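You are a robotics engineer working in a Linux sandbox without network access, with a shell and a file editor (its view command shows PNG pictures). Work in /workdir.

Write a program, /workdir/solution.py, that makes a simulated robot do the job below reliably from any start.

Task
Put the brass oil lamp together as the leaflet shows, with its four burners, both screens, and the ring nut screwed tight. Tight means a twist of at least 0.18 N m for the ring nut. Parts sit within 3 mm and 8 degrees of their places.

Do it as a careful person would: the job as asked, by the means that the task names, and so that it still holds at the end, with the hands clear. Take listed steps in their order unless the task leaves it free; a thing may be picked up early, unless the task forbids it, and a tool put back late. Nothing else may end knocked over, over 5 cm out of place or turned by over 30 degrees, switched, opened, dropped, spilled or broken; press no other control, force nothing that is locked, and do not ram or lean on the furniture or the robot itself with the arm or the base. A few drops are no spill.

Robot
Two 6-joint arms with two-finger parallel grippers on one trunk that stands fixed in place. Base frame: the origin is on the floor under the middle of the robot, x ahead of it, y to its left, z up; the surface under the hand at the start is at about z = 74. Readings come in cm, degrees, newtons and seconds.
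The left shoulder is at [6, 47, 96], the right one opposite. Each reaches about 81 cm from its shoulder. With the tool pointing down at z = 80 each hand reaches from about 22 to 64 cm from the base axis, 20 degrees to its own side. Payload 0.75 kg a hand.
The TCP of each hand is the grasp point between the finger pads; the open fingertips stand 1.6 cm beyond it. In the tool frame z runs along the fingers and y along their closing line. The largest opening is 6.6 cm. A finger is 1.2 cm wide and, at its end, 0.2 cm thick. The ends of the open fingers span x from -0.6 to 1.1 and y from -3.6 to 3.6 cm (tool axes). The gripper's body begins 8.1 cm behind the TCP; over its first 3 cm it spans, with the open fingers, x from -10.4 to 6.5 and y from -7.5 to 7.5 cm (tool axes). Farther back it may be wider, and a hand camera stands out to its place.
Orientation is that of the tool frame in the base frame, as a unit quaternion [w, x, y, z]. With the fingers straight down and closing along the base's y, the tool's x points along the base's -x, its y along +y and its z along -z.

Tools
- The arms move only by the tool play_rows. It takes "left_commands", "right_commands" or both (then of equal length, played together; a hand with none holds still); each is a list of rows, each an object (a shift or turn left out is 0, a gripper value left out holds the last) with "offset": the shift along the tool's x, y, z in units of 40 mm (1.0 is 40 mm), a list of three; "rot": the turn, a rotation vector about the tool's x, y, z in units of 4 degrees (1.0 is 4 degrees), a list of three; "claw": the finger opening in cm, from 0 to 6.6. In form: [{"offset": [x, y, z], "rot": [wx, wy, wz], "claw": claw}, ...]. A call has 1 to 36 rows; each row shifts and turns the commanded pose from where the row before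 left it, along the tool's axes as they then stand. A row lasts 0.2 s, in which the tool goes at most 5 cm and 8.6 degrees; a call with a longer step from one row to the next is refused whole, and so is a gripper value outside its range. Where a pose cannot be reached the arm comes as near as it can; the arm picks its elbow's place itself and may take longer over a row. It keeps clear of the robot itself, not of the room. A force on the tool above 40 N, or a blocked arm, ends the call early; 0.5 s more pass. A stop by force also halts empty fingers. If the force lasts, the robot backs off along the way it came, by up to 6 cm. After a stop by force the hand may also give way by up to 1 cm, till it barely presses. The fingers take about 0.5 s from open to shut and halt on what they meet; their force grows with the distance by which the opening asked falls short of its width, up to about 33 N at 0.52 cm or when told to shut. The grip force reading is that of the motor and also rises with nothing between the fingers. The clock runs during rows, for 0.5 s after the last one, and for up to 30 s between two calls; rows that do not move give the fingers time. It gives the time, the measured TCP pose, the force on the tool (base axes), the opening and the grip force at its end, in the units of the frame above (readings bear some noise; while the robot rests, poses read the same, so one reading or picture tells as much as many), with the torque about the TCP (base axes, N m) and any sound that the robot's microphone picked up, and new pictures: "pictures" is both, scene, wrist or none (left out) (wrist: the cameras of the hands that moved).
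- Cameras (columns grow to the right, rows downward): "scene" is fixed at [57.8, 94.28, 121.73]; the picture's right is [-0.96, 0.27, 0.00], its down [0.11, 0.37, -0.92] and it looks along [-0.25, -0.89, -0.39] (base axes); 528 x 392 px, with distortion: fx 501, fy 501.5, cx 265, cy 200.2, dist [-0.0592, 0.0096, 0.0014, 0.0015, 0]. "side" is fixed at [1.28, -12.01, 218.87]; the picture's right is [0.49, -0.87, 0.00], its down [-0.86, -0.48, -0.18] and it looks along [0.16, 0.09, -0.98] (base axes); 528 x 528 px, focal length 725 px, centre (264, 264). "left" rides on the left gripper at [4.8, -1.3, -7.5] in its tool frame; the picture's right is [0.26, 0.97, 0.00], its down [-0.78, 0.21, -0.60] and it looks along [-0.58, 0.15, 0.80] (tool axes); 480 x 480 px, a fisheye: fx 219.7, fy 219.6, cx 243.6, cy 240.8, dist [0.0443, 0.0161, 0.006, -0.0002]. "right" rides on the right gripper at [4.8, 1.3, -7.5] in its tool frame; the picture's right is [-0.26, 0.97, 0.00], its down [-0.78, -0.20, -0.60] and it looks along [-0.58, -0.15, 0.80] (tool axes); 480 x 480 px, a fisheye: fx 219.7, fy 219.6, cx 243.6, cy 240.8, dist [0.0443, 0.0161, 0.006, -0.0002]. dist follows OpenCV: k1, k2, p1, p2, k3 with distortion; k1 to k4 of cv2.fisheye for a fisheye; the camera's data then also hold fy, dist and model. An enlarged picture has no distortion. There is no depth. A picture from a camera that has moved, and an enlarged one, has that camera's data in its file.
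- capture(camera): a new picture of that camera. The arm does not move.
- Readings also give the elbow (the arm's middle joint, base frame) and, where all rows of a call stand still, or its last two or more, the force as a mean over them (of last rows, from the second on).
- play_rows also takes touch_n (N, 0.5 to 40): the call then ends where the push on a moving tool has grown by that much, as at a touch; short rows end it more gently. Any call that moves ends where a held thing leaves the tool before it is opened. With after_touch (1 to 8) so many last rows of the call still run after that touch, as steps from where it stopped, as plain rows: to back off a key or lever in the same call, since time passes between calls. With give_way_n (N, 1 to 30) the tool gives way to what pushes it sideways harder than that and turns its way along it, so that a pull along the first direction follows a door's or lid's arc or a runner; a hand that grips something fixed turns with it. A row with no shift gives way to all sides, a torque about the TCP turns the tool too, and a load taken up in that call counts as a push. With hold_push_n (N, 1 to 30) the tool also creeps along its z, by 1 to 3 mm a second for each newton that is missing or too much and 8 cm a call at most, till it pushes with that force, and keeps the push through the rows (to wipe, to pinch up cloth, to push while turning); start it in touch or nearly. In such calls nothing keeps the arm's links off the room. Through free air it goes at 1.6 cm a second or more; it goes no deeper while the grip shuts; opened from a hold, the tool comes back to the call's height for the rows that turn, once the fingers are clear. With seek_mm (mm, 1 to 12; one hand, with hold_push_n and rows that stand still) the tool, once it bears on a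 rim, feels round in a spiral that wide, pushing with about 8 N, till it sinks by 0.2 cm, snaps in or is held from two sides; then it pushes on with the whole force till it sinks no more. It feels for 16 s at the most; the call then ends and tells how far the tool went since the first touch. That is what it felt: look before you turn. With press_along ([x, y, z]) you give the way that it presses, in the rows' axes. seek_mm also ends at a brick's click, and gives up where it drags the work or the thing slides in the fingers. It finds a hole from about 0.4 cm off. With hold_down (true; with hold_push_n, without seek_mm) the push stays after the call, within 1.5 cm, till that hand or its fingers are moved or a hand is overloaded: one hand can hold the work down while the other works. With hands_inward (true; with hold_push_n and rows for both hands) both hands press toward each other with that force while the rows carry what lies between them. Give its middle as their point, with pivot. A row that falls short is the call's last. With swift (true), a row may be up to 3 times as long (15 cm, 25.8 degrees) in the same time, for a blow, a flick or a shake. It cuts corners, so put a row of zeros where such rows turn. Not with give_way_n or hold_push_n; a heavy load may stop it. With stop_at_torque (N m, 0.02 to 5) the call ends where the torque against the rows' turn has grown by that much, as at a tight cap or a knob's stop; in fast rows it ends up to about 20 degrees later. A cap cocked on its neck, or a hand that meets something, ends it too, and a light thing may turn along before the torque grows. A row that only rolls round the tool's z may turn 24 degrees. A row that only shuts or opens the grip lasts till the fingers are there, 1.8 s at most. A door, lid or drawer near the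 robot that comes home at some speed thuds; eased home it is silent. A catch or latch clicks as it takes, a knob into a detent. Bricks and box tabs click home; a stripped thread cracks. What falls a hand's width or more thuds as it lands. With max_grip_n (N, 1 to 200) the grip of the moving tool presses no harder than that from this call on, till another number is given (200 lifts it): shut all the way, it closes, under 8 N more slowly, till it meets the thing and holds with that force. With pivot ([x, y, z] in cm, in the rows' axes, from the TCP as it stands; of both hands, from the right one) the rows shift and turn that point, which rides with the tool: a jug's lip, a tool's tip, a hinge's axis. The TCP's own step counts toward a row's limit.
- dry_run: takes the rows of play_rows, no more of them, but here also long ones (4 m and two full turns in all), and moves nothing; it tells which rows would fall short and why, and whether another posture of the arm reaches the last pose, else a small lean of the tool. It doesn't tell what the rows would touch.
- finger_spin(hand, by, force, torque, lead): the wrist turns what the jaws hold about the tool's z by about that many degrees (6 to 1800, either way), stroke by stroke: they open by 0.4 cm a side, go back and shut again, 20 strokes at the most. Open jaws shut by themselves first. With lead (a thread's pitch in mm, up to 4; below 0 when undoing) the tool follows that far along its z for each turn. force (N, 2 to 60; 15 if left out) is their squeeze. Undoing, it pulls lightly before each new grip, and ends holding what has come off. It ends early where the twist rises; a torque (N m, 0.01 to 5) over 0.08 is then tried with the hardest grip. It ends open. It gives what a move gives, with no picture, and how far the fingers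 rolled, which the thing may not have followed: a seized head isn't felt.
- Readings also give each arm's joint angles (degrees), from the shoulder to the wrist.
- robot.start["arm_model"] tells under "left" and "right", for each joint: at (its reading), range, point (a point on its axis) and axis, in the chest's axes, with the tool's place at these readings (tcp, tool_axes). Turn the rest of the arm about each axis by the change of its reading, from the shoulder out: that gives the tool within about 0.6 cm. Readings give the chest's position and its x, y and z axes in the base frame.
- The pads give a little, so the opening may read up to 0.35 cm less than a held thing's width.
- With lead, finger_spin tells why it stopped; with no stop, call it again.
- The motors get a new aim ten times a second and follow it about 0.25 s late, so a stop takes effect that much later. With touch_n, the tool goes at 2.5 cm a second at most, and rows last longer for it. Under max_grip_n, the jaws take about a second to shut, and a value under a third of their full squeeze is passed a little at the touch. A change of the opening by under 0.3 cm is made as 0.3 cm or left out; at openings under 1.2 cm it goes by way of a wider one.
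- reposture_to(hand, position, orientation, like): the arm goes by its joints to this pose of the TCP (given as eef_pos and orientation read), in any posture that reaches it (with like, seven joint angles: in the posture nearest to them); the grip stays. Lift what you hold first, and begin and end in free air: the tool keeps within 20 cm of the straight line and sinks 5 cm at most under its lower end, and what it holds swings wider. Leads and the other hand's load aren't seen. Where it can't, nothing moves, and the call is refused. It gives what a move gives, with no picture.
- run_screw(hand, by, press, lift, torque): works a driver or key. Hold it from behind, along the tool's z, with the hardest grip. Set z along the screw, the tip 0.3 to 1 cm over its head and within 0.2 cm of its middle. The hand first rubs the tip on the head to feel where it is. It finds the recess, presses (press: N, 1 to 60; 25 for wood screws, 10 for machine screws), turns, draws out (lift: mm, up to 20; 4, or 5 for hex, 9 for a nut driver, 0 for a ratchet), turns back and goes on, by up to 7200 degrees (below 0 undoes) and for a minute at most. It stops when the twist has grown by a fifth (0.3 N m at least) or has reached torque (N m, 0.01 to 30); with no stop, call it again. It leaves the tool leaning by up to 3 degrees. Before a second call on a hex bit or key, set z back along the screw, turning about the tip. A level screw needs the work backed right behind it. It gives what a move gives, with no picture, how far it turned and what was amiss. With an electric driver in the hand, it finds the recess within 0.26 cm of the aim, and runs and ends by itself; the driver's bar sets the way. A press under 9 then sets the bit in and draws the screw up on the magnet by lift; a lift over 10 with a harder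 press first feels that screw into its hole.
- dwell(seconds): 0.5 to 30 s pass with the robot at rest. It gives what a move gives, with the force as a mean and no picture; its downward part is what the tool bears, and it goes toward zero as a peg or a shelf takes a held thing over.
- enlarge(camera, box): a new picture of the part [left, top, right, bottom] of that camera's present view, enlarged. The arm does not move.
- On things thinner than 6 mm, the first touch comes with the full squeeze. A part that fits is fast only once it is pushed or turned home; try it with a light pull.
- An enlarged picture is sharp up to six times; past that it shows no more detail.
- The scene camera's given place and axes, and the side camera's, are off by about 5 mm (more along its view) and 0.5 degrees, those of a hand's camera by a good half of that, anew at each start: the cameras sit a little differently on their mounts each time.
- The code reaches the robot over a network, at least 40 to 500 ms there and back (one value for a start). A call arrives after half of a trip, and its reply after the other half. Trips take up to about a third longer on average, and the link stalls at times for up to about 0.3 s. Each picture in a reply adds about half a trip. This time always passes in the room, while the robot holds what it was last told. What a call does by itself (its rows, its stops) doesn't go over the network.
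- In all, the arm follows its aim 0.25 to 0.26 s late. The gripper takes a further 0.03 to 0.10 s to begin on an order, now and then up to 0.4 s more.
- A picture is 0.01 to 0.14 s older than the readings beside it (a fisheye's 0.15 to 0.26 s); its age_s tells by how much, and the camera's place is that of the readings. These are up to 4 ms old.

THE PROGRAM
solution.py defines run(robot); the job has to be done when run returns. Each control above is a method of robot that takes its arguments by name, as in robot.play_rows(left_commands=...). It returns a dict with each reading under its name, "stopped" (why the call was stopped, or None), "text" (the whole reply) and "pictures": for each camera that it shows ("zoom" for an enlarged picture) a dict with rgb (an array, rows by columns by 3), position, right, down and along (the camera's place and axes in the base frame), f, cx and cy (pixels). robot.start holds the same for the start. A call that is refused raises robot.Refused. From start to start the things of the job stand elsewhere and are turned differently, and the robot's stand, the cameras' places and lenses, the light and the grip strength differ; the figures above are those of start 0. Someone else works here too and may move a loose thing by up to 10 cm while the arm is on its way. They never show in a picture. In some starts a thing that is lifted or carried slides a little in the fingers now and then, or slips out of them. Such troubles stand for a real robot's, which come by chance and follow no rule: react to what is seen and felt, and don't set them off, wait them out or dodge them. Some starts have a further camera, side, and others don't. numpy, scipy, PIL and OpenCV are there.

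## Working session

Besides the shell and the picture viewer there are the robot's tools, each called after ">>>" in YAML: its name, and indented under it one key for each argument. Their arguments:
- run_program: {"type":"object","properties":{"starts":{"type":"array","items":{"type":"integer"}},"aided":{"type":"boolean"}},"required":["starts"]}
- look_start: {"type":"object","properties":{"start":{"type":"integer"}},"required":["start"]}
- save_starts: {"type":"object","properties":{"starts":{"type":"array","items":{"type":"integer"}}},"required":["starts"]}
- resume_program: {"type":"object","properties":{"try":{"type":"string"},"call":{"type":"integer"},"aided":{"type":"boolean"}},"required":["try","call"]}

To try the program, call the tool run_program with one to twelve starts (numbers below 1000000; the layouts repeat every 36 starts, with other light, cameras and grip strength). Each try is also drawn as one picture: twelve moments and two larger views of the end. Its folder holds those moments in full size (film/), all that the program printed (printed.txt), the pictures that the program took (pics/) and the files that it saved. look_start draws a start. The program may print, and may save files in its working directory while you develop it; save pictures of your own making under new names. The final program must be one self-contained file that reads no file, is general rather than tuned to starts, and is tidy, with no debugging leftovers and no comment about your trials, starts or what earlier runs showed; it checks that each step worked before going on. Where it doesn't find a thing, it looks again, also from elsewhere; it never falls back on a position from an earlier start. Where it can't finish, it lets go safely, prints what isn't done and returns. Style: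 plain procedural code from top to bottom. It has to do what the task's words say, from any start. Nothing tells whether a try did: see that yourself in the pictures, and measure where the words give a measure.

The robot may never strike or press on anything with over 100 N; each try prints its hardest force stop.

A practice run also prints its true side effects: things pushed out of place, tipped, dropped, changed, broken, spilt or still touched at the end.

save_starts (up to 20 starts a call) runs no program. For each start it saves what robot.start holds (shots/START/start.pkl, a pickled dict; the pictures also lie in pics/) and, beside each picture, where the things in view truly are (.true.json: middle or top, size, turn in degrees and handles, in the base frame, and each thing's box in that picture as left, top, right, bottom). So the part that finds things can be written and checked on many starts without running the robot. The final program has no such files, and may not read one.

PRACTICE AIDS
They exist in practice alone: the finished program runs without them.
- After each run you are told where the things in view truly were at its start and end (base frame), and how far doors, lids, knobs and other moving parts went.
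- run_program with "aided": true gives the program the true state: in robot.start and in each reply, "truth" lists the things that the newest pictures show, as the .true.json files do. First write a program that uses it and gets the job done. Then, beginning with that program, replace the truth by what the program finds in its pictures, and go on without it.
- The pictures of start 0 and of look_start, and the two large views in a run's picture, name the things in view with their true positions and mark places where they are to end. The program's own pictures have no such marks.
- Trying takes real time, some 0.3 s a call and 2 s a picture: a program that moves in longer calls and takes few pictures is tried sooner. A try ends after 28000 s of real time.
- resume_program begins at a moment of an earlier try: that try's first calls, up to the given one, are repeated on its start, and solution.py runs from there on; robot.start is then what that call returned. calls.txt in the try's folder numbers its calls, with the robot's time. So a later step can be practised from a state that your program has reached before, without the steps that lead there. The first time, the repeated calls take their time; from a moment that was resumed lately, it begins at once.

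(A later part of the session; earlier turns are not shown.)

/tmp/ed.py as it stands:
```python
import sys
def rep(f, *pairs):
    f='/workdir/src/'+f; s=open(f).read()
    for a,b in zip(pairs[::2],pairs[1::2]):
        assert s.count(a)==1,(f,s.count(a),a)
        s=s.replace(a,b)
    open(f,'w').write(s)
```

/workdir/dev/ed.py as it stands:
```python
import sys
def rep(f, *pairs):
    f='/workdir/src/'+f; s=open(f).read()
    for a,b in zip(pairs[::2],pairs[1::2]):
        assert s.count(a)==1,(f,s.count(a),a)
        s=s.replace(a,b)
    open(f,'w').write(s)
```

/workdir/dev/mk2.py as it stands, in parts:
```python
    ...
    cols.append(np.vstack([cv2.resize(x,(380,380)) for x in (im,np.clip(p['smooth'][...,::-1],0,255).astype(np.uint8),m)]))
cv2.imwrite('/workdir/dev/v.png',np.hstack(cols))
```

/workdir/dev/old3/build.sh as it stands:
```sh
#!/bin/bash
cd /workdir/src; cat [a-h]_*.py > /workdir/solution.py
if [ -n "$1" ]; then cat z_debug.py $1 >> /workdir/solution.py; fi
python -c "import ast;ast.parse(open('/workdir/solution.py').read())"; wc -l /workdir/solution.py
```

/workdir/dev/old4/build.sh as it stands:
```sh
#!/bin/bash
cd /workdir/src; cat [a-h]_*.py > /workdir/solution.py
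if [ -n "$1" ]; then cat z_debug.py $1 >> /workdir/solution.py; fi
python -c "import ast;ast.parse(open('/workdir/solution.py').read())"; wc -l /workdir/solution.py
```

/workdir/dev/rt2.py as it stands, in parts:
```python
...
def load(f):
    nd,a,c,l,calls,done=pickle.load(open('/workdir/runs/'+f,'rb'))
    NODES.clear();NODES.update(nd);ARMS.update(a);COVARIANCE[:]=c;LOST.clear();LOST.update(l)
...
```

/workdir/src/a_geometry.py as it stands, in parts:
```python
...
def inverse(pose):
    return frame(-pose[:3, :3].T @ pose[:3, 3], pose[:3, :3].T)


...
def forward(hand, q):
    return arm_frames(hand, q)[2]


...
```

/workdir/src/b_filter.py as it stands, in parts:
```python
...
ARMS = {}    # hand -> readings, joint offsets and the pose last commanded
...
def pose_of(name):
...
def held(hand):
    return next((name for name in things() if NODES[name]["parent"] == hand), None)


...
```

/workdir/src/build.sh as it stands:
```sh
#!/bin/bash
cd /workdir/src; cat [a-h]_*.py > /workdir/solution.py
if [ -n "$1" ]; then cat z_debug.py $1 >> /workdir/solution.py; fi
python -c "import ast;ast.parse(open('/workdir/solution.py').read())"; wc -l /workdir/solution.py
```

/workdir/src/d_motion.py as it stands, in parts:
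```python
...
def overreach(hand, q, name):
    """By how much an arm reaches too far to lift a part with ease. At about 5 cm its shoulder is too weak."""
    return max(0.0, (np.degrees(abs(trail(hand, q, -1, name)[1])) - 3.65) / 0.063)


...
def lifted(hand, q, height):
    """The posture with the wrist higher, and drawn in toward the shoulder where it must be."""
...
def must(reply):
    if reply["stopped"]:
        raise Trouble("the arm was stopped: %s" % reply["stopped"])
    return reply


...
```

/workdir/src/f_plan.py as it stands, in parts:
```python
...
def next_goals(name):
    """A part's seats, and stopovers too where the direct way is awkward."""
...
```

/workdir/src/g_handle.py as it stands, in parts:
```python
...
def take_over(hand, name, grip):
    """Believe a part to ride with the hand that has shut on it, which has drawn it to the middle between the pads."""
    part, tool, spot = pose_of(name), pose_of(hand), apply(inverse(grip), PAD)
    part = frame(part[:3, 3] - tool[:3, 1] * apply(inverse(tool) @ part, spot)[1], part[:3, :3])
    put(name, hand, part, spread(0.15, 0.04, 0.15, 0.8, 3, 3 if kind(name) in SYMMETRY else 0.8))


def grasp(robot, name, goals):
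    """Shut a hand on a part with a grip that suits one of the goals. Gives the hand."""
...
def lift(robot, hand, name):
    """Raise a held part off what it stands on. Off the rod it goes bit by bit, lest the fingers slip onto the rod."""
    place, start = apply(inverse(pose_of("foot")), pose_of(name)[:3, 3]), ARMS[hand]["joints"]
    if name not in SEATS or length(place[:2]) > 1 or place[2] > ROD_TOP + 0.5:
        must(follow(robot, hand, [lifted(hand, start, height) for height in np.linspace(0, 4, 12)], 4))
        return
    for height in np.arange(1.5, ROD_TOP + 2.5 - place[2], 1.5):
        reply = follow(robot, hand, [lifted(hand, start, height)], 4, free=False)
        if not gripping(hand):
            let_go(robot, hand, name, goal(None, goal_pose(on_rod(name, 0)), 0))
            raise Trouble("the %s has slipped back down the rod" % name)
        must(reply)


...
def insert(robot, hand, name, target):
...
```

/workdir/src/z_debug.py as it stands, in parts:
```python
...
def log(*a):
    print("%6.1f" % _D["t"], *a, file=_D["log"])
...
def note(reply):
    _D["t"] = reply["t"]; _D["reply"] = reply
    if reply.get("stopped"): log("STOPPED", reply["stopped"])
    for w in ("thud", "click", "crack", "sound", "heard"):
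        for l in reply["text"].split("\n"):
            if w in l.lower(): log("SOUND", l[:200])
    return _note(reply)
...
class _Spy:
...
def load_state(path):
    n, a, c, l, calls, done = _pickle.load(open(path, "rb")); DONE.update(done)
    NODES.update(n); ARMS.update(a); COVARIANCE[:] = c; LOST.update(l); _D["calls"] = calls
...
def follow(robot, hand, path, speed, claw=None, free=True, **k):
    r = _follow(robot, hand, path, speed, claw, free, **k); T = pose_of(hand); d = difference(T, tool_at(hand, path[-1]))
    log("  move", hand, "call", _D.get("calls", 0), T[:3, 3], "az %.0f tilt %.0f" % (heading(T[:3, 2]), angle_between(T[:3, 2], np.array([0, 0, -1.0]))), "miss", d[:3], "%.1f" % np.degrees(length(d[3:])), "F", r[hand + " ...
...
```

```bash
cd /workdir; sed -n 222,232p runs/051_start2064/calls.txt | cut -c1-400; ls runs/051_start2064 runs/051_start2064/film
```

```text
222 388.4 s play_rows
223 388.7 s enlarge
224 390.5 s play_rows
225 391.7 s play_rows
226 393.4 s play_rows
227 396.4 s play_rows
228 399.3 s play_rows
229 400.4 s reposture_to
230 401.4 s reposture_to
231 407.0 s play_rows
232 409.2 s play_rows
runs/051_start2064:
calls.txt
f001_left.jpg
f002_left.jpg
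f003_right.jpg
f004_right.jpg
f005_dishguess.jpg
f006_bracketguess.jpg
f007_spacerguess.jpg
f008_burnerguess.jpg
f009_spacerguess.jpg
f010_spacerguess.jpg
f011_nutguess.jpg
f012_stemguess.jpg
f013_burnerguess.jpg
f014_burnerguess.jpg
f015_burnerguess.jpg
f016_bracket.jpg
f017_dish.jpg
f018_footguess.jpg
f019_fontguess.jpg
f020_burnerguess.jpg
f021_burnerguess.jpg
f022_stemguess.jpg
f023_stemguess.jpg
f024_burnerguess.jpg
f025_burnerguess.jpg
f026_burnerguess.jpg
f027_lidguess.jpg
f028_screenguess.jpg
f029_foot.jpg
f030_bracket.jpg
f031_screen1.jpg
f032_spacer.jpg
f033_burner1.jpg
f034_burner2.jpg
f035_nutguess.jpg
f036_burnerguess.jpg
f037_burnerguess.jpg
f038_burnerguess.jpg
f039_burnerguess.jpg
f040_burnerguess.jpg
f041_screenguess.jpg
f042_screenguess.jpg
f043_foot.jpg
f044_dish.jpg
f045_font.jpg
f046_stem.jpg
f047_lid.jpg
f048_bracket.jpg
f049_screen1.jpg
f050_screen2.jpg
f051_nut.jpg
f052_stem.jpg
f053_spacer.jpg
f054_foot.jpg
f055_foot.jpg
f056_foot.jpg
f057_foot.jpg
f058_stem.jpg
f059_stem.jpg
f060_stem.jpg
f061_stem.jpg
f062_stem.jpg
f063_foot.jpg
f064_stem.jpg
f065_stem.jpg
f066_foot.jpg
f067_foot.jpg
f068_stem.jpg
f069_stem.jpg
f070_foot.jpg
f071_foot.jpg
f072_stem.jpg
f073_stem.jpg
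f074_foot.jpg
f075_foot.jpg
f076_stem.jpg
f077_stem.jpg
f078_foot.jpg
f079_foot.jpg
f080_stem.jpg
f081_stem.jpg
f082_foot.jpg
f083_foot.jpg
f084_stem.jpg
f085_stem.jpg
f086_foot.jpg
f087_foot.jpg
f088_stem.jpg
f089_stem.jpg
f090_foot.jpg
f091_foot.jpg
f092_stem.jpg
f093_stem.jpg
f094_foot.jpg
f095_foot.jpg
f096_stem.jpg
f097_stem.jpg
f098_foot.jpg
f099_foot.jpg
f100_stem.jpg
f101_stem.jpg
f102_foot.jpg
f103_foot.jpg
f104_stem.jpg
f105_stem.jpg
f106_foot.jpg
f107_foot.jpg
f108_stem.jpg
f109_stem.jpg
f110_foot.jpg
f111_foot.jpg
f112_stem.jpg
f113_stem.jpg
f114_foot.jpg
f115_foot.jpg
f116_stem.jpg
f117_stem.jpg
f118_dish.jpg
f119_dish.jpg
f120_dish.jpg
f121_dish.jpg
f122_dish.jpg
f123_stem.jpg
f124_foot.jpg
f125_dish.jpg
f126_dish.jpg
f127_stem.jpg
f128_stem.jpg
f129_foot.jpg
f130_foot.jpg
f131_dish.jpg
f132_dish.jpg
f133_stem.jpg
f134_stem.jpg
f135_foot.jpg
f136_foot.jpg
f137_dish.jpg
f138_dish.jpg
f139_stem.jpg
f140_stem.jpg
f141_foot.jpg
f142_foot.jpg
f143_dish.jpg
f144_dish.jpg
f145_stem.jpg
f146_stem.jpg
f147_foot.jpg
f148_foot.jpg
f149_dish.jpg
f150_dish.jpg
f151_stem.jpg
f152_stem.jpg
f153_foot.jpg
f154_foot.jpg
f155_stem.jpg
f156_foot.jpg
f157_dish.jpg
f158_dish.jpg
f159_stem.jpg
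f160_stem.jpg
f161_foot.jpg
f162_foot.jpg
f163_dish.jpg
f164_dish.jpg
f165_stem.jpg
f166_stem.jpg
f167_foot.jpg
f168_foot.jpg
f169_dish.jpg
f170_dish.jpg
f171_stem.jpg
f172_stem.jpg
f173_foot.jpg
f174_foot.jpg
f175_dish.jpg
f176_dish.jpg
f177_stem.jpg
f178_stem.jpg
f179_foot.jpg
f180_foot.jpg
f181_dish.jpg
f182_dish.jpg
f183_stem.jpg
f184_stem.jpg
f185_foot.jpg
f186_foot.jpg
f187_dish.jpg
f188_dish.jpg
f189_stem.jpg
f190_stem.jpg
f191_foot.jpg
f192_foot.jpg
f193_dish.jpg
f194_dish.jpg
f195_stem.jpg
f196_stem.jpg
f197_foot.jpg
f198_foot.jpg
f199_dish.jpg
f200_dish.jpg
f201_stem.jpg
f202_stem.jpg
f203_foot.jpg
f204_foot.jpg
f205_dish.jpg
f206_dish.jpg
f207_stem.jpg
f208_stem.jpg
f209_foot.jpg
f210_foot.jpg
f211_dish.jpg
f212_dish.jpg
f213_font.jpg
f214_font.jpg
f215_font.jpg
f216_font.jpg
f217_font.jpg
f218_font.jpg
f219_font.jpg
f220_font.jpg
f221_font.jpg
f222_dish.jpg
f223_foot.jpg
f224_font.jpg
f225_font.jpg
f226_dish.jpg
f227_dish.jpg
f228_foot.jpg
f229_foot.jpg
f230_font.jpg
f231_font.jpg
f232_dish.jpg
f233_dish.jpg
f234_foot.jpg
f235_foot.jpg
f236_font.jpg
f237_font.jpg
f238_dish.jpg
f239_dish.jpg
f240_foot.jpg
f241_foot.jpg
f242_font.jpg
f243_font.jpg
f244_dish.jpg
f245_dish.jpg
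f246_foot.jpg
f247_foot.jpg
f248_font.jpg
f249_font.jpg
f250_dish.jpg
f251_dish.jpg
f252_foot.jpg
f253_foot.jpg
f254_font.jpg
f255_font.jpg
f256_dish.jpg
f257_dish.jpg
f258_foot.jpg
f259_foot.jpg
f260_font.jpg
f261_font.jpg
f262_dish.jpg
f263_dish.jpg
f264_foot.jpg
f265_foot.jpg
f266_font.jpg
f267_font.jpg
f268_dish.jpg
f269_dish.jpg
f270_foot.jpg
f271_foot.jpg
f272_font.jpg
f273_font.jpg
f274_dish.jpg
f275_dish.jpg
f276_foot.jpg
f277_foot.jpg
f278_font.jpg
f279_font.jpg
f280_burner4.jpg
f281_burner4.jpg
f282_burner4.jpg
f283_burner4.jpg
f284_burner4.jpg
f285_font.jpg
f286_foot.jpg
f287_burner4.jpg
f288_burner4.jpg
f289_font.jpg
f290_font.jpg
f291_burner4.jpg
f292_burner4.jpg
f293_font.jpg
f294_font.jpg
f295_burner4.jpg
f296_burner4.jpg
f297_font.jpg
f298_font.jpg
f299_burner4.jpg
f300_burner4.jpg
f301_font.jpg
f302_font.jpg
f303_burner4.jpg
f304_burner4.jpg
f305_font.jpg
f306_font.jpg
f307_burner4.jpg
f308_burner4.jpg
f309_font.jpg
f310_font.jpg
f311_burner4.jpg
f312_burner4.jpg
f313_burner2.jpg
f314_burner2.jpg
f315_burner2.jpg
f316_burner2.jpg
f317_burner2.jpg
f318_font.jpg
f319_foot.jpg
f320_burner2.jpg
f321_burner2.jpg
f322_font.jpg
f323_font.jpg
f324_burner2.jpg
f325_burner2.jpg
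f326_font.jpg
f327_font.jpg
f328_burner2.jpg
f329_burner2.jpg
f330_font.jpg
f331_font.jpg
f332_burner2.jpg
f333_burner2.jpg
f334_font.jpg
f335_font.jpg
f336_burner2.jpg
f337_burner2.jpg
f338_font.jpg
f339_font.jpg
f340_burner2.jpg
f341_burner2.jpg
f342_font.jpg
f343_font.jpg
f344_burner2.jpg
f345_burner2.jpg
f346_burner3.jpg
f347_burner3.jpg
f348_burner3.jpg
f349_burner3.jpg
f350_burner3.jpg
f351_font.jpg
f352_foot.jpg
f353_burner3.jpg
f354_burner3.jpg
f355_font.jpg
f356_font.jpg
f357_burner3.jpg
f358_burner3.jpg
f359_font.jpg
f360_font.jpg
f361_burner3.jpg
f362_burner3.jpg
f363_font.jpg
f364_font.jpg
f365_burner3.jpg
f366_burner3.jpg
f367_font.jpg
f368_font.jpg
f369_burner3.jpg
f370_burner3.jpg
f371_font.jpg
f372_font.jpg
f373_burner3.jpg
f374_burner3.jpg
f375_font.jpg
f376_font.jpg
f377_burner3.jpg
f378_burner3.jpg
f379_font.jpg
f380_font.jpg
f381_burner3.jpg
f382_burner3.jpg
f383_font.jpg
f384_font.jpg
f385_burner3.jpg
f386_burner3.jpg
f387_font.jpg
f388_font.jpg
f389_burner3.jpg
f390_burner3.jpg
f391_burner1.jpg
f392_burner1.jpg
f393_burner1.jpg
f394_burner1.jpg
f395_burner1.jpg
f396_font.jpg
f397_foot.jpg
f398_burner1.jpg
f399_burner1.jpg
f400_font.jpg
f401_font.jpg
f402_burner1.jpg
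f403_burner1.jpg
f404_font.jpg
f405_font.jpg
f406_burner1.jpg
f407_burner1.jpg
f408_font.jpg
f409_font.jpg
f410_burner1.jpg
f411_burner1.jpg
f412_font.jpg
f413_font.jpg
f414_burner1.jpg
f415_burner1.jpg
f416_font.jpg
f417_font.jpg
f418_burner1.jpg
f419_burner1.jpg
f420_font.jpg
f421_font.jpg
f422_burner1.jpg
f423_burner1.jpg
f424_font.jpg
f425_font.jpg
f426_burner1.jpg
f427_burner1.jpg
f428_font.jpg
f429_font.jpg
f430_burner1.jpg
f431_burner1.jpg
f432_font.jpg
f433_font.jpg
f434_burner1.jpg
f435_burner1.jpg
f436_lid.jpg
f437_lid.jpg
f438_lid.jpg
f439_lid.jpg
f440_lid.jpg
f441_font.jpg
f442_foot.jpg
f443_lid.jpg
f444_lid.jpg
f445_font.jpg
f446_font.jpg
f447_foot.jpg
f448_foot.jpg
f449_lid.jpg
f450_lid.jpg
f451_font.jpg
f452_font.jpg
f453_foot.jpg
f454_foot.jpg
f455_lid.jpg
f456_lid.jpg
f457_font.jpg
f458_font.jpg
f459_foot.jpg
f460_foot.jpg
f461_lid.jpg
f462_lid.jpg
f463_font.jpg
f464_font.jpg
f465_foot.jpg
f466_foot.jpg
f467_lid.jpg
f468_lid.jpg
f469_font.jpg
f470_font.jpg
f471_foot.jpg
f472_foot.jpg
f473_lid.jpg
f474_lid.jpg
f475_font.jpg
f476_font.jpg
f477_foot.jpg
f478_foot.jpg
f479_lid.jpg
f480_lid.jpg
f481_font.jpg
f482_font.jpg
f483_foot.jpg
f484_foot.jpg
f485_lid.jpg
f486_lid.jpg
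f487_font.jpg
f488_font.jpg
f489_foot.jpg
f490_foot.jpg
f491_lid.jpg
f492_lid.jpg
f493_bracket.jpg
f494_bracket.jpg
f495_bracket.jpg
f496_bracket.jpg
f497_bracket.jpg
f498_font.jpg
f499_lid.jpg
f500_foot.jpg
f501_bracket.jpg
f502_bracket.jpg
f503_lid.jpg
f504_lid.jpg
f505_foot.jpg
f506_foot.jpg
f507_bracket.jpg
f508_bracket.jpg
f509_lid.jpg
f510_lid.jpg
f511_foot.jpg
f512_foot.jpg
f513_bracket.jpg
f514_bracket.jpg
f515_lid.jpg
f516_lid.jpg
f517_foot.jpg
f518_foot.jpg
f519_bracket.jpg
f520_bracket.jpg
f521_lid.jpg
f522_lid.jpg
f523_foot.jpg
f524_foot.jpg
f525_bracket.jpg
f526_bracket.jpg
f527_lid.jpg
f528_lid.jpg
f529_foot.jpg
f530_foot.jpg
f531_bracket.jpg
f532_bracket.jpg
f533_lid.jpg
f534_lid.jpg
f535_foot.jpg
f536_foot.jpg
f537_bracket.jpg
f538_bracket.jpg
f539_lid.jpg
f540_lid.jpg
f541_foot.jpg
f542_foot.jpg
f543_bracket.jpg
f544_bracket.jpg
f545_spacer.jpg
f546_spacer.jpg
f547_spacer.jpg
f548_spacer.jpg
f549_spacer.jpg
f550_font.jpg
f551_bracket.jpg
f552_foot.jpg
f553_spacer.jpg
f554_spacer.jpg
f555_bracket.jpg
f556_bracket.jpg
f557_foot.jpg
f558_foot.jpg
f559_spacer.jpg
f560_spacer.jpg
f561_bracket.jpg
f562_bracket.jpg
f563_foot.jpg
f564_foot.jpg
f565_spacer.jpg
f566_spacer.jpg
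f567_bracket.jpg
f568_bracket.jpg
f569_foot.jpg
f570_foot.jpg
f571_spacer.jpg
f572_spacer.jpg
f573_bracket.jpg
f574_bracket.jpg
f575_foot.jpg
f576_foot.jpg
f577_spacer.jpg
f578_spacer.jpg
f579_bracket.jpg
f580_bracket.jpg
f581_foot.jpg
f582_foot.jpg
f583_spacer.jpg
f584_spacer.jpg
f585_bracket.jpg
f586_bracket.jpg
f587_foot.jpg
f588_foot.jpg
f589_spacer.jpg
f590_spacer.jpg
f591_bracket.jpg
f592_bracket.jpg
f593_foot.jpg
f594_foot.jpg
f595_spacer.jpg
f596_spacer.jpg
f597_nut.jpg
f598_nut.jpg
f599_nut.jpg
f600_nut.jpg
f601_nut.jpg
f602_nut.jpg
f603_nut.jpg
f604_nut.jpg
f605_nut.jpg
f606_nut.jpg
f607_nut.jpg
f608_nut.jpg
f609_nut.jpg
f610_nut.jpg
f611_nut.jpg
f612_nut.jpg
f613_nut.jpg
f614_nut.jpg
f615_nut.jpg
f616_nut.jpg
f617_nut.jpg
f618_nut.jpg
f619_nut.jpg
f620_nut.jpg
f621_nut.jpg
f622_nut.jpg
f623_nut.jpg
f624_nut.jpg
f625_nut.jpg
f626_nut.jpg
f627_nut.jpg
f628_nut.jpg
f629_nut.jpg
f630_nut.jpg
f631_nut.jpg
f632_nut.jpg
f633_nut.jpg
f634_nut.jpg
f635_nut.jpg
f636_nut.jpg
f637_nut.jpg
f638_nut.jpg
f639_nut.jpg
f640_nut.jpg
f641_nut.jpg
f642_nut.jpg
f643_nut.jpg
f644_nut.jpg
f645_nut.jpg
f646_nut.jpg
f647_nut.jpg
f648_nut.jpg
f649_nut.jpg
f650_nut.jpg
f651_nut.jpg
f652_nut.jpg
f653_nut.jpg
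f654_nut.jpg
f655_nut.jpg
f656_nut.jpg
f657_nut.jpg
f658_nut.jpg
f659_nut.jpg
f660_font.jpg
f661_spacer.jpg
f662_foot.jpg
f663_nut.jpg
f664_nut.jpg
f665_spacer.jpg
f666_spacer.jpg
f667_foot.jpg
f668_foot.jpg
f669_nut.jpg
f670_nut.jpg
f671_spacer.jpg
f672_spacer.jpg
f673_foot.jpg
f674_foot.jpg
f675_nut.jpg
f676_nut.jpg
f677_spacer.jpg
f678_spacer.jpg
f679_foot.jpg
f680_foot.jpg
f681_nut.jpg
f682_nut.jpg
f683_spacer.jpg
f684_spacer.jpg
f685_foot.jpg
f686_foot.jpg
f687_nut.jpg
f688_nut.jpg
f689_spacer.jpg
f690_spacer.jpg
f691_foot.jpg
f692_foot.jpg
f693_nut.jpg
f694_nut.jpg
f695_spacer.jpg
f696_spacer.jpg
f697_foot.jpg
f698_foot.jpg
f699_nut.jpg
f700_nut.jpg
f701_font.jpg
f702_bracket.jpg
f703_bracket.jpg
f704_nut.jpg
f705_nut.jpg
f706_nut.jpg
f707_nut.jpg
f708_nut.jpg
f709_nut.jpg
f710_nut.jpg
f711_nut.jpg
f712_nut.jpg
f713_nut.jpg
f714_nut.jpg
f715_nut.jpg
f716_nut.jpg
f717_nut.jpg
f718_nut.jpg
f719_nut.jpg
f720_nut.jpg
f721_nut.jpg
f722_nut.jpg
f723_nut.jpg
f724_nut.jpg
f725_nut.jpg
f726_nut.jpg
f727_nut.jpg
f728_nut.jpg
f729_nut.jpg
f730_nut.jpg
f731_nut.jpg
f732_nut.jpg
f733_nut.jpg
f734_screen1.jpg
f735_screen1.jpg
f736_screen1.jpg
f737_screen1.jpg
f738_screen1.jpg
f739_font.jpg
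f740_nut.jpg
f741_foot.jpg
f742_screen1.jpg
f743_screen1.jpg
f744_bracket.jpg
f745_bracket.jpg
f746_screen1.jpg
f747_screen1.jpg
f748_bracket.jpg
f749_bracket.jpg
f750_screen1.jpg
f751_screen1.jpg
f752_bracket.jpg
f753_bracket.jpg
f754_screen1.jpg
f755_screen1.jpg
f756_bracket.jpg
f757_bracket.jpg
f758_screen1.jpg
f759_screen1.jpg
f760_bracket.jpg
f761_bracket.jpg
f762_screen1.jpg
f763_screen1.jpg
f764_bracket.jpg
f765_bracket.jpg
f766_screen1.jpg
f767_screen1.jpg
f768_bracket.jpg
f769_bracket.jpg
f770_screen1.jpg
f771_screen1.jpg
f772_bracket.jpg
f773_bracket.jpg
f774_screen1.jpg
f775_screen1.jpg
f776_bracket.jpg
f777_bracket.jpg
f778_screen1.jpg
f779_screen1.jpg
f780_bracket.jpg
f781_bracket.jpg
f782_screen1.jpg
f783_screen1.jpg
f784_bracket.jpg
f785_bracket.jpg
f786_screen1.jpg
f787_screen1.jpg
f788_bracket.jpg
f789_bracket.jpg
f790_screen1.jpg
f791_screen1.jpg
f792_screen2.jpg
f793_screen2.jpg
f794_screen2.jpg
f795_screen2.jpg
f796_screen2.jpg
f797_font.jpg
f798_nut.jpg
f799_foot.jpg
f800_screen2.jpg
f801_screen2.jpg
f802_bracket.jpg
f803_bracket.jpg
f804_screen2.jpg
f805_screen2.jpg
f806_bracket.jpg
f807_bracket.jpg
f808_screen2.jpg
f809_screen2.jpg
f810_bracket.jpg
f811_bracket.jpg
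f812_screen2.jpg
f813_screen2.jpg
f814_bracket.jpg
f815_bracket.jpg
f816_screen2.jpg
f817_screen2.jpg
f818_bracket.jpg
f819_bracket.jpg
f820_screen2.jpg
f821_screen2.jpg
f822_bracket.jpg
f823_bracket.jpg
f824_screen2.jpg
f825_screen2.jpg
f826_font.jpg
f827_font.jpg
f828_bracket.jpg
f829_screen1.jpg
f830_screen1.jpg
f831_screen2.jpg
f832_screen2.jpg
f833_burner1.jpg
f834_burner2.jpg
f835_burner3.jpg
f836_burner3.jpg
f837_burner3.jpg
f838_burner4.jpg
f839_burner4.jpg
film
film.png
log.txt
pics
printed.txt
solution.py
st_1.pkl
st_10.pkl
st_100.pkl
st_101.pkl
st_102.pkl
st_103.pkl
st_104.pkl
st_105.pkl
st_106.pkl
st_107.pkl
st_108.pkl
st_109.pkl
st_11.pkl
st_110.pkl
st_111.pkl
st_112.pkl
st_113.pkl
st_114.pkl
st_115.pkl
st_116.pkl
st_117.pkl
st_118.pkl
st_119.pkl
st_12.pkl
st_120.pkl
st_121.pkl
st_122.pkl
st_123.pkl
st_124.pkl
st_125.pkl
st_126.pkl
st_127.pkl
st_128.pkl
st_129.pkl
st_13.pkl
st_130.pkl
st_131.pkl
st_132.pkl
st_133.pkl
st_134.pkl
st_135.pkl
st_136.pkl
st_137.pkl
st_138.pkl
st_139.pkl
st_14.pkl
st_140.pkl
st_141.pkl
st_142.pkl
st_143.pkl
st_144.pkl
st_145.pkl
st_146.pkl
st_147.pkl
st_148.pkl
st_149.pkl
st_15.pkl
st_150.pkl
st_151.pkl
st_152.pkl
st_153.pkl
st_154.pkl
st_155.pkl
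st_156.pkl
st_157.pkl
st_158.pkl
st_159.pkl
st_16.pkl
st_160.pkl
st_161.pkl
st_162.pkl
st_163.pkl
st_164.pkl
st_165.pkl
st_166.pkl
st_167.pkl
st_168.pkl
st_169.pkl
st_170.pkl
st_171.pkl
st_172.pkl
st_173.pkl
st_174.pkl
st_175.pkl
st_176.pkl
st_177.pkl
st_178.pkl
st_179.pkl
st_18.pkl
st_180.pkl
st_181.pkl
st_182.pkl
st_183.pkl
st_184.pkl
st_185.pkl
st_186.pkl
st_187.pkl
st_188.pkl
st_189.pkl
st_19.pkl
st_190.pkl
st_191.pkl
st_192.pkl
st_193.pkl
st_194.pkl
st_195.pkl
st_196.pkl
st_197.pkl
st_198.pkl
st_199.pkl
st_2.pkl
st_20.pkl
st_200.pkl
st_201.pkl
st_202.pkl
st_203.pkl
st_204.pkl
st_205.pkl
st_206.pkl
st_207.pkl
st_208.pkl
st_209.pkl
st_21.pkl
st_210.pkl
st_211.pkl
st_212.pkl
st_213.pkl
st_214.pkl
st_215.pkl
st_216.pkl
st_217.pkl
st_218.pkl
st_219.pkl
st_22.pkl
st_220.pkl
st_221.pkl
st_222.pkl
st_223.pkl
st_224.pkl
st_225.pkl
st_226.pkl
st_227.pkl
st_228.pkl
st_229.pkl
st_23.pkl
st_230.pkl
st_231.pkl
st_232.pkl
st_233.pkl
st_234.pkl
st_235.pkl
st_236.pkl
st_237.pkl
st_238.pkl
st_239.pkl
st_24.pkl
st_240.pkl
st_241.pkl
st_242.pkl
st_243.pkl
st_244.pkl
st_245.pkl
st_246.pkl
st_247.pkl
st_248.pkl
st_249.pkl
st_25.pkl
st_250.pkl
st_251.pkl
st_252.pkl
st_253.pkl
st_254.pkl
st_255.pkl
st_256.pkl
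st_257.pkl
st_258.pkl
st_259.pkl
st_26.pkl
st_260.pkl
st_261.pkl
st_262.pkl
st_263.pkl
st_264.pkl
st_265.pkl
st_266.pkl
st_267.pkl
st_268.pkl
st_269.pkl
st_27.pkl
st_270.pkl
st_271.pkl
st_272.pkl
st_273.pkl
st_274.pkl
st_275.pkl
st_276.pkl
st_277.pkl
st_278.pkl
st_279.pkl
st_280.pkl
st_281.pkl
st_282.pkl
st_283.pkl
st_284.pkl
st_285.pkl
st_286.pkl
st_287.pkl
st_288.pkl
st_289.pkl
st_29.pkl
st_290.pkl
st_291.pkl
st_292.pkl
st_293.pkl
st_294.pkl
st_295.pkl
st_296.pkl
st_297.pkl
st_298.pkl
st_299.pkl
st_3.pkl
st_30.pkl
st_300.pkl
st_301.pkl
st_302.pkl
st_303.pkl
st_304.pkl
st_305.pkl
st_306.pkl
st_307.pkl
st_308.pkl
st_309.pkl
st_31.pkl
st_310.pkl
st_311.pkl
st_312.pkl
st_313.pkl
st_314.pkl
st_315.pkl
st_316.pkl
st_317.pkl
st_318.pkl
st_319.pkl
st_32.pkl
st_320.pkl
st_321.pkl
st_322.pkl
st_323.pkl
st_324.pkl
st_325.pkl
st_326.pkl
st_327.pkl
st_328.pkl
st_329.pkl
st_33.pkl
st_330.pkl
st_331.pkl
st_332.pkl
st_333.pkl
st_334.pkl
st_335.pkl
st_336.pkl
st_337.pkl
st_338.pkl
st_339.pkl
st_34.pkl
st_340.pkl
st_341.pkl
st_342.pkl
st_343.pkl
st_344.pkl
st_345.pkl
st_346.pkl
st_347.pkl
st_348.pkl
st_349.pkl
st_35.pkl
st_350.pkl
st_351.pkl
st_352.pkl
st_353.pkl
st_354.pkl
st_355.pkl
st_356.pkl
st_357.pkl
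st_358.pkl
st_359.pkl
st_36.pkl
st_360.pkl
st_361.pkl
st_362.pkl
st_363.pkl
st_364.pkl
st_365.pkl
st_366.pkl
st_367.pkl
st_368.pkl
st_369.pkl
st_37.pkl
st_370.pkl
st_371.pkl
st_372.pkl
st_373.pkl
st_374.pkl
st_375.pkl
st_376.pkl
st_377.pkl
st_378.pkl
st_379.pkl
st_38.pkl
st_380.pkl
st_381.pkl
st_382.pkl
st_383.pkl
st_384.pkl
st_385.pkl
st_386.pkl
st_387.pkl
st_388.pkl
st_389.pkl
st_39.pkl
st_390.pkl
st_391.pkl
st_392.pkl
st_393.pkl
st_394.pkl
st_395.pkl
st_396.pkl
st_397.pkl
st_398.pkl
st_399.pkl
st_4.pkl
st_400.pkl
st_401.pkl
st_402.pkl
st_403.pkl
st_404.pkl
st_405.pkl
st_406.pkl
st_407.pkl
st_408.pkl
st_409.pkl
st_41.pkl
st_410.pkl
st_411.pkl
st_412.pkl
st_413.pkl
st_414.pkl
st_415.pkl
st_416.pkl
st_417.pkl
st_418.pkl
st_419.pkl
st_42.pkl
st_420.pkl
st_421.pkl
st_422.pkl
st_423.pkl
st_424.pkl
st_425.pkl
st_426.pkl
st_427.pkl
st_428.pkl
st_429.pkl
st_43.pkl
st_430.pkl
st_431.pkl
st_432.pkl
st_433.pkl
st_434.pkl
st_435.pkl
st_436.pkl
st_437.pkl
st_438.pkl
st_439.pkl
st_44.pkl
st_440.pkl
st_441.pkl
st_442.pkl
st_443.pkl
st_444.pkl
st_445.pkl
st_446.pkl
st_447.pkl
st_448.pkl
st_449.pkl
st_45.pkl
st_450.pkl
st_451.pkl
st_452.pkl
st_453.pkl
st_454.pkl
st_455.pkl
st_456.pkl
st_457.pkl
st_458.pkl
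st_459.pkl
st_460.pkl
st_461.pkl
st_462.pkl
st_463.pkl
st_47.pkl
st_48.pkl
st_49.pkl
st_50.pkl
st_51.pkl
st_52.pkl
st_53.pkl
st_54.pkl
st_55.pkl
st_56.pkl
st_57.pkl
st_58.pkl
st_59.pkl
st_6.pkl
st_60.pkl
st_61.pkl
st_62.pkl
st_63.pkl
st_64.pkl
st_65.pkl
st_66.pkl
st_67.pkl
st_68.pkl
st_69.pkl
st_7.pkl
st_70.pkl
st_71.pkl
st_72.pkl
st_73.pkl
st_74.pkl
st_75.pkl
st_76.pkl
st_77.pkl
st_78.pkl
st_79.pkl
st_8.pkl
st_80.pkl
st_81.pkl
st_82.pkl
st_83.pkl
st_84.pkl
st_85.pkl
st_86.pkl
st_87.pkl
st_88.pkl
st_89.pkl
st_90.pkl
st_91.pkl
st_92.pkl
st_93.pkl
st_94.pkl
st_95.pkl
st_96.pkl
st_97.pkl
st_98.pkl
st_99.pkl
state_02foot.pkl
state_03foot.pkl
state_04stem.pkl
state_05dish.pkl
state_06font.pkl
state_07font.pkl
state_08burner1.pkl
state_09burner1.pkl
state_10burner1.pkl
state_11burner1.pkl
state_12lid.pkl
state_13bracket.pkl
state_14spacer.pkl
state_15nut.pkl
state_16nut.pkl
state_17straightening.pkl
state_18tightening.pkl
state_19screen1.pkl
state_20screen2.pkl
state_21inspection.pkl

runs/051_start2064/film:
00_0s.png
01_35s.png
02_88s.png
03_157s.png
04_231s.png
05_376s.png
06_538s.png
07_832s.png
08_981s.png
09_1156s.png
10_1428s.png
11_1516s.png
```

```bash
cd /workdir; cat src/x_res.py; cp solution.py dev/debug_2.py; cd src; ./build.sh; cp ../solution.py ../dev/final_2.py; awk 'length > 120' ../solution.py | wc -l; python -m pyflakes ../solution.py 2>&1 | head
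```

```text
def _yw(robot, tag):
    t = {x["name"]: x for x in robot.capture(camera="scene").get("truth") or []}
    print(tag, [(t[k]["yaw"], t[k]["tilt"]) for k in ("lamp foot", "oil font", "screen bracket", "ring nut") if k in t], t["lamp foot"]["centre"][:2])
def run(robot):
    robot = _Spy(robot)
    load_state("/workdir/runs/036_start52/state_15tightening.pkl")
    note(robot.start); _yw(robot, "start")
    try:
        straighten(robot); _yw(robot, "straight")
        keep = NODES["bracket"]["pose"].copy()
        for k in range(2): draw_bracket(robot, 12)
        _yw(robot, "turned"); NODES["bracket"]["pose"] = keep
        for h in HANDS: park(robot, h)
        straighten(robot); _yw(robot, "straight")
    except Exception: print(_tb.format_exc()[-700:]); log(_tb.format_exc())
2084 /workdir/solution.py
0
python3.13: No module named pyflakes
```

View /workdir/runs/051_start2064/film/05_376s.png

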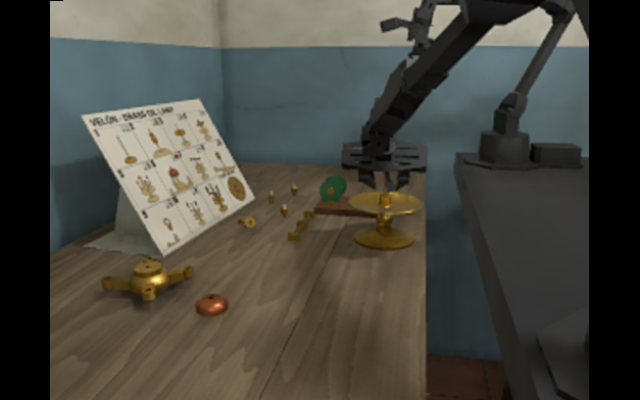

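```bash
cd /workdir/src; grep -n "def load_state" -A14 z_debug.py; grep -n "st_%" z_debug.py; cat > x_res.py <<'E'
def run(robot):
    robot = _Spy(robot)
    load_state("/workdir/runs/051_start2064/st_226.pkl")
    note(robot.start)
    hand = "left"
    try:
        if held(hand) is None:
            take_over(hand, "font", inverse(pose_of(hand)) @ pose_of("font"))
        start = ARMS[hand]["joints"]
        print("over", overreach(hand, start, "font"))
        for h in np.linspace(0, 4, 7)[1:]:
            q = lifted(hand, start, h)
            r = follow(robot, hand, [q], 4, free=False)
            print("%.1f" % h, forward(hand, q)[:3, 3].round(1), np.round(r["left_eef_pos"], 1), np.degrees(ARMS[hand]["joints"] - q).round(1), r["left_wrist_force"], "%.1f" % overreach(hand, ARMS[hand]["joints"], "font"), r["stopped"])
    except Exception: print(_tb.format_exc()[-700:]); log(_tb.format_exc())
E
./build.sh x_res.py
```

```text
67:def load_state(path):
68-    n, a, c, l, calls, done = _pickle.load(open(path, "rb")); DONE.update(done)
69-    NODES.update(n); ARMS.update(a); COVARIANCE[:] = c; LOST.update(l); _D["calls"] = calls
70-_jaws = jaws
71-def jaws(robot, hand, width, **k):
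72-    r = _jaws(robot, hand, width, **k); log("  jaws", hand, width, "->", r[hand + "_gripper_width"], r[hand + "_gripper_force"], r[hand + "_wrist_force"]); return r
73-_follow = follow
74-def follow(robot, hand, path, speed, claw=None, free=True, **k):
75-    r = _follow(robot, hand, path, speed, claw, free, **k); T = pose_of(hand); d = difference(T, tool_at(hand, path[-1]))
76-    log("  move", hand, "call", _D.get("calls", 0), T[:3, 3], "az %.0f tilt %.0f" % (heading(T[:3, 2]), angle_between(T[:3, 2], np.array([0, 0, -1.0]))), "miss", d[:3], "%.1f" % np.degrees(length(d[3:])), "F", r[hand + "_wrist_force"], "w", r[hand + "_gripper_width"]); return r
77-def _traced(fn):
78-    def wrapped(*a, **k):
79-        log(">", fn.__name__, *[x for x in a if isinstance(x, (str, int, float))])
80-        try: return fn(*a, **k)
81-        except Trouble as e: log("<", fn.__name__, "TROUBLE", e); raise
91:    _pickle.dump((NODES, {h: {k: v for k, v in a.items() if k != "lens"} for h, a in ARMS.items()}, COVARIANCE.astype(np.float32), LOST), open("st_%d.pkl" % (_D["pics"] + 1), "wb"))
2225 /workdir/solution.py
```

>>> resume_program:
  try: "051_start2064"
  call: 226
  aided: true

```text
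start 2064: the program crashed; ended at 394 s after 0 calls; force stops 0; side effects: lamp font is still touched; picture: runs/052_start2064/film.png
truly, at the start (base frame, cm): lamp foot middle [38.8, 3.8, 84.5], turned 42.0 degrees; baluster stem middle [58.2, 0.8, 76.2], turned -23.0 degrees; drip dish middle [41.1, 29.6, 75.2], turned 93.0 degrees; oil font middle [69.8, 24.2, 76.1], turned 76.0 degrees; wick burner middle [61.5, -36.0, 75.6], turned -3.0 degrees; wick burner middle [59.0, -17.2, 75.6], turned -46.0 degrees; wick burner middle [65.4, -27.6, 75.6], turned -149.0 degrees; wick burner middle [36.4, -35.9, 75.6], turned 100.0 degrees; copper lid middle [57.4, 27.5, 74.9], turned -72.0 degrees; screen bracket middle [52.9, -10.2, 74.7], turned 91.0 degrees; ball spacer middle [30.2, -26.1, 75.4], turned -65.0 degrees; green screen middle [49.0, -23.8, 78.2], turned -91.0 degrees; green screen middle [48.8, -29.8, 78.2], turned -91.0 degrees; ring nut middle [65.8, -10.3, 74.9], turned 34.0 degrees; burner holder middle [43.1, -26.4, 74.8], turned -91.0 degrees
truly, at the end (base frame, cm): lamp foot middle [34.6, -6.8, 84.5], turned 42.0 degrees; baluster stem middle [34.6, -6.9, 78.8], turned 37.0 degrees; drip dish middle [34.6, -6.9, 82.3], turned -57.0 degrees; oil font middle [69.8, 24.2, 76.1], turned 76.0 degrees; wick burner middle [61.5, -36.0, 75.6], turned -3.0 degrees; wick burner middle [59.0, -17.2, 75.6], turned -46.0 degrees; wick burner middle [65.4, -27.6, 75.6], turned -149.0 degrees; wick burner middle [36.4, -35.9, 75.6], turned 100.0 degrees; copper lid middle [57.4, 27.5, 74.9], turned -72.0 degrees; screen bracket middle [52.9, -10.2, 74.7], turned 91.0 degrees; ball spacer middle [30.2, -26.1, 75.4], turned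 -65.0 degrees; green screen middle [49.0, -23.8, 78.2], turned -91.0 degrees; green screen middle [48.8, -29.8, 78.2], turned -91.0 degrees; ring nut middle [65.8, -10.3, 74.9], turned 34.0 degrees; lamp oil jug middle [86.3, 35.9, 80.5], turned -82.0 degrees; leaflet middle [82.3, -10.1, 87.3], turned -95.0 degrees
Traceback (most recent call last):
  File "solution.py", line 2213, in run
    load_state("/workdir/runs/051_start2064/st_226.pkl")
    ~~~~~~~~~~^^^^^^^^^^^^^^^^^^^^^^^^^^^^^^^^^^^^^^^^^^
  File "solution.py", line 2152, in load_state
    n, a, c, l, calls, done = _pickle.load(open(path, "rb")); DONE.update(done)
    ^^^^^^^^^^^^^^^^^^^^^^^
ValueError: not enough values to unpack (expected 6, got 4)
```

```bash
cd /workdir/src; python -c "
import pickle; print(pickle.load(open('/workdir/runs/051_start2064/state_06font.pkl','rb'))[4])"; cat > x_res.py <<'E'
def run(robot):
    robot = _Spy(robot)
    load_state("/workdir/runs/051_start2064/state_06font.pkl")
    note(robot.start)
    try:
        hand = grasp(robot, "font", next_goals("font"))
        start = ARMS[hand]["joints"]
        print("over", overreach(hand, start, "font"))
        for h in np.linspace(0, 4, 7)[1:]:
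            q = lifted(hand, start, h)
            r = follow(robot, hand, [q], 4, free=False)
            print("%.1f" % h, forward(hand, q)[:3, 3].round(1), np.round(r["left_eef_pos"], 1), np.degrees(ARMS[hand]["joints"] - q).round(1), r["left_wrist_force"], "%.1f" % overreach(hand, ARMS[hand]["joints"], "font"), r["stopped"])
    except Exception: print(_tb.format_exc()[-700:]); log(_tb.format_exc())
E
./build.sh x_res.py
```

```text
214
2223 /workdir/solution.py
```

>>> resume_program:
  try: "051_start2064"
  call: 214
  aided: true

```text
start 2064: the program ran to its end; ended at 402 s after 18 calls; force stops 0; side effects: lamp font is still touched; picture: runs/053_start2064/film.png
truly, at the start (base frame, cm): lamp foot middle [38.8, 3.8, 84.5], turned 42.0 degrees; baluster stem middle [58.2, 0.8, 76.2], turned -23.0 degrees; drip dish middle [41.1, 29.6, 75.2], turned 93.0 degrees; oil font middle [69.8, 24.2, 76.1], turned 76.0 degrees; wick burner middle [61.5, -36.0, 75.6], turned -3.0 degrees; wick burner middle [59.0, -17.2, 75.6], turned -46.0 degrees; wick burner middle [65.4, -27.6, 75.6], turned -149.0 degrees; wick burner middle [36.4, -35.9, 75.6], turned 100.0 degrees; copper lid middle [57.4, 27.5, 74.9], turned -72.0 degrees; screen bracket middle [52.9, -10.2, 74.7], turned 91.0 degrees; ball spacer middle [30.2, -26.1, 75.4], turned -65.0 degrees; green screen middle [49.0, -23.8, 78.2], turned -91.0 degrees; green screen middle [48.8, -29.8, 78.2], turned -91.0 degrees; ring nut middle [65.8, -10.3, 74.9], turned 34.0 degrees; burner holder middle [43.1, -26.4, 74.8], turned -91.0 degrees
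truly, at the end (base frame, cm): lamp foot middle [34.6, -6.8, 84.5], turned 42.0 degrees; baluster stem middle [34.6, -6.9, 78.8], turned 37.0 degrees; drip dish middle [34.6, -6.9, 82.3], turned -57.0 degrees; oil font middle [65.1, 25.8, 80.2], turned 76.0 degrees; wick burner middle [61.5, -36.0, 75.6], turned -3.0 degrees; wick burner middle [59.0, -17.2, 75.6], turned -46.0 degrees; wick burner middle [65.4, -27.6, 75.6], turned -149.0 degrees; wick burner middle [36.4, -35.9, 75.6], turned 100.0 degrees; copper lid middle [57.4, 27.5, 74.9], turned -72.0 degrees; screen bracket middle [52.9, -10.2, 74.7], turned 91.0 degrees; ball spacer middle [30.2, -26.1, 75.4], turned -65.0 degrees; green screen middle [49.0, -23.8, 78.2], turned -91.0 degrees; green screen middle [48.8, -29.8, 78.2], turned -91.0 degrees; ring nut middle [65.8, -10.3, 74.9], turned 34.0 degrees; lamp oil jug middle [86.3, 35.9, 80.5], turned -82.0 degrees; burner holder middle [43.1, -26.4, 74.8], turned -91.0 degrees
over 5.217028572210967
0.7 [68.  26.1 79.7] [68.  26.2 79. ] [ 0.   0.8 -0.1  0.5 -0.5 -0.5] [22.3, -8.0, -13.4] 3.5 None
1.3 [67.4 26.3 80.3] [67.6 26.3 80.4] [ 0.   0.2 -0.2  0.4 -0.6 -0.5] [18.6, -5.6, -10.8] 2.8 None
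2.0 [66.8 26.5 81. ] [66.9 26.5 81. ] [-0.1  0.1 -0.   0.8 -0.5 -0.9] [17.7, -6.5, -10.4] 2.0 None
2.7 [66.1 26.7 81.7] [66.3 26.7 81.7] [ 0.   0.2 -0.2 -0.1 -0.4 -0.2] [15.3, -5.4, -12.1] 1.4 None
3.3 [65.5 27.  82.3] [65.6 27.  82.3] [ 0.   0.1 -0.2  0.1 -0.  -0.2] [17.4, -4.6, -9.3] 0.6 None
4.0 [64.9 27.2 83. ] [65.1 27.2 83.1] [ 0.1  0.2 -0.3  0.3 -0.3 -0.2] [17.1, -5.2, -9.6] 0.0 None
```

```bash
cd /workdir/src; python - <<'E'
import sys; sys.path.insert(0,'/workdir/dev')
from ed import rep
rep('g_handle.py','''        must(follow(robot, hand, [lifted(hand, start, height) for height in np.linspace(0, 4, 12)], 4))
''','''        speed = 1.5 if overreach(hand, start, name) > 2 else 4   # a stretched arm has little strength to spare
        must(follow(robot, hand, [lifted(hand, start, height) for height in np.linspace(0, 4, 12)], speed))
''')
E
cat > x_res.py <<'E'
def run(robot):
    robot = _Spy(robot)
    load_state("/workdir/runs/051_start2064/state_06font.pkl")
    note(robot.start)
    try:
        hand = grasp(robot, "font", next_goals("font"))
        lift(robot, hand, "font")
        print(pose_of(hand)[:3, 3])
    except Exception: print(_tb.format_exc()[-300:]); log(_tb.format_exc())
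E
./build.sh x_res.py
```

```text
2220 /workdir/solution.py
```

>>> resume_program:
  try: "051_start2064"
  call: 214
  aided: true

```text
start 2064: the program ran to its end; ended at 400 s after 13 calls; force stops 0; side effects: lamp font is still touched; picture: runs/054_start2064/film.png
truly, at the start (base frame, cm): lamp foot middle [38.8, 3.8, 84.5], turned 42.0 degrees; baluster stem middle [58.2, 0.8, 76.2], turned -23.0 degrees; drip dish middle [41.1, 29.6, 75.2], turned 93.0 degrees; oil font middle [69.8, 24.2, 76.1], turned 76.0 degrees; wick burner middle [61.5, -36.0, 75.6], turned -3.0 degrees; wick burner middle [59.0, -17.2, 75.6], turned -46.0 degrees; wick burner middle [65.4, -27.6, 75.6], turned -149.0 degrees; wick burner middle [36.4, -35.9, 75.6], turned 100.0 degrees; copper lid middle [57.4, 27.5, 74.9], turned -72.0 degrees; screen bracket middle [52.9, -10.2, 74.7], turned 91.0 degrees; ball spacer middle [30.2, -26.1, 75.4], turned -65.0 degrees; green screen middle [49.0, -23.8, 78.2], turned -91.0 degrees; green screen middle [48.8, -29.8, 78.2], turned -91.0 degrees; ring nut middle [65.8, -10.3, 74.9], turned 34.0 degrees; burner holder middle [43.1, -26.4, 74.8], turned -91.0 degrees
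truly, at the end (base frame, cm): lamp foot middle [34.6, -6.8, 84.5], turned 42.0 degrees; baluster stem middle [34.6, -6.9, 78.8], turned 37.0 degrees; drip dish middle [34.6, -6.9, 82.3], turned -57.0 degrees; oil font middle [65.1, 25.9, 80.2], turned 76.0 degrees; wick burner middle [61.5, -36.0, 75.6], turned -3.0 degrees; wick burner middle [59.0, -17.2, 75.6], turned -46.0 degrees; wick burner middle [65.4, -27.6, 75.6], turned -149.0 degrees; wick burner middle [36.4, -35.9, 75.6], turned 100.0 degrees; copper lid middle [57.4, 27.5, 74.9], turned -72.0 degrees; screen bracket middle [52.9, -10.2, 74.7], turned 91.0 degrees; ball spacer middle [30.2, -26.1, 75.4], turned -65.0 degrees; green screen middle [49.0, -23.8, 78.2], turned -91.0 degrees; green screen middle [48.8, -29.8, 78.2], turned -91.0 degrees; ring nut middle [65.8, -10.3, 74.9], turned 34.0 degrees; lamp oil jug middle [86.3, 35.9, 80.5], turned -82.0 degrees; burner holder middle [43.1, -26.4, 74.8], turned -91.0 degrees
[65.16 25.66 83.33]
```

```bash
cd /workdir/src; ./build.sh; cp ../solution.py ../dev/final_2.py; cd ..; awk 'length > 120' solution.py | wc -l; python - <<'E'
import ast,collections,re
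s=open('solution.py').read(); t=ast.parse(s)
loads=collections.Counter(n.id for n in ast.walk(t) if isinstance(n,ast.Name) and isinstance(n.ctx,ast.Load))
for n in t.body:
    names=[n.name] if isinstance(n,(ast.FunctionDef,ast.ClassDef)) else [x.id for tg in getattr(n,'targets',[]) for x in ast.walk(tg) if isinstance(x,ast.Name)]
    for k in names:
        if not loads[k]: print('unused',k)
for f in ast.walk(t):
    if isinstance(f,ast.FunctionDef):
        ld={n.id for n in ast.walk(f) if isinstance(n,ast.Name) and isinstance(n.ctx,ast.Load)}
        st={n.id for n in ast.walk(f) if isinstance(n,ast.Name) and isinstance(n.ctx,ast.Store)}|{a.arg for a in f.args.args}
        if st-ld-{'_'}: print(f.name,st-ld-{'_'})
print(re.findall(r'open\(|truth|pickle|imwrite|debug|trial',s))
E
```

```text
2085 /workdir/solution.py
0
unused run
discover {'centres'}
[]
```

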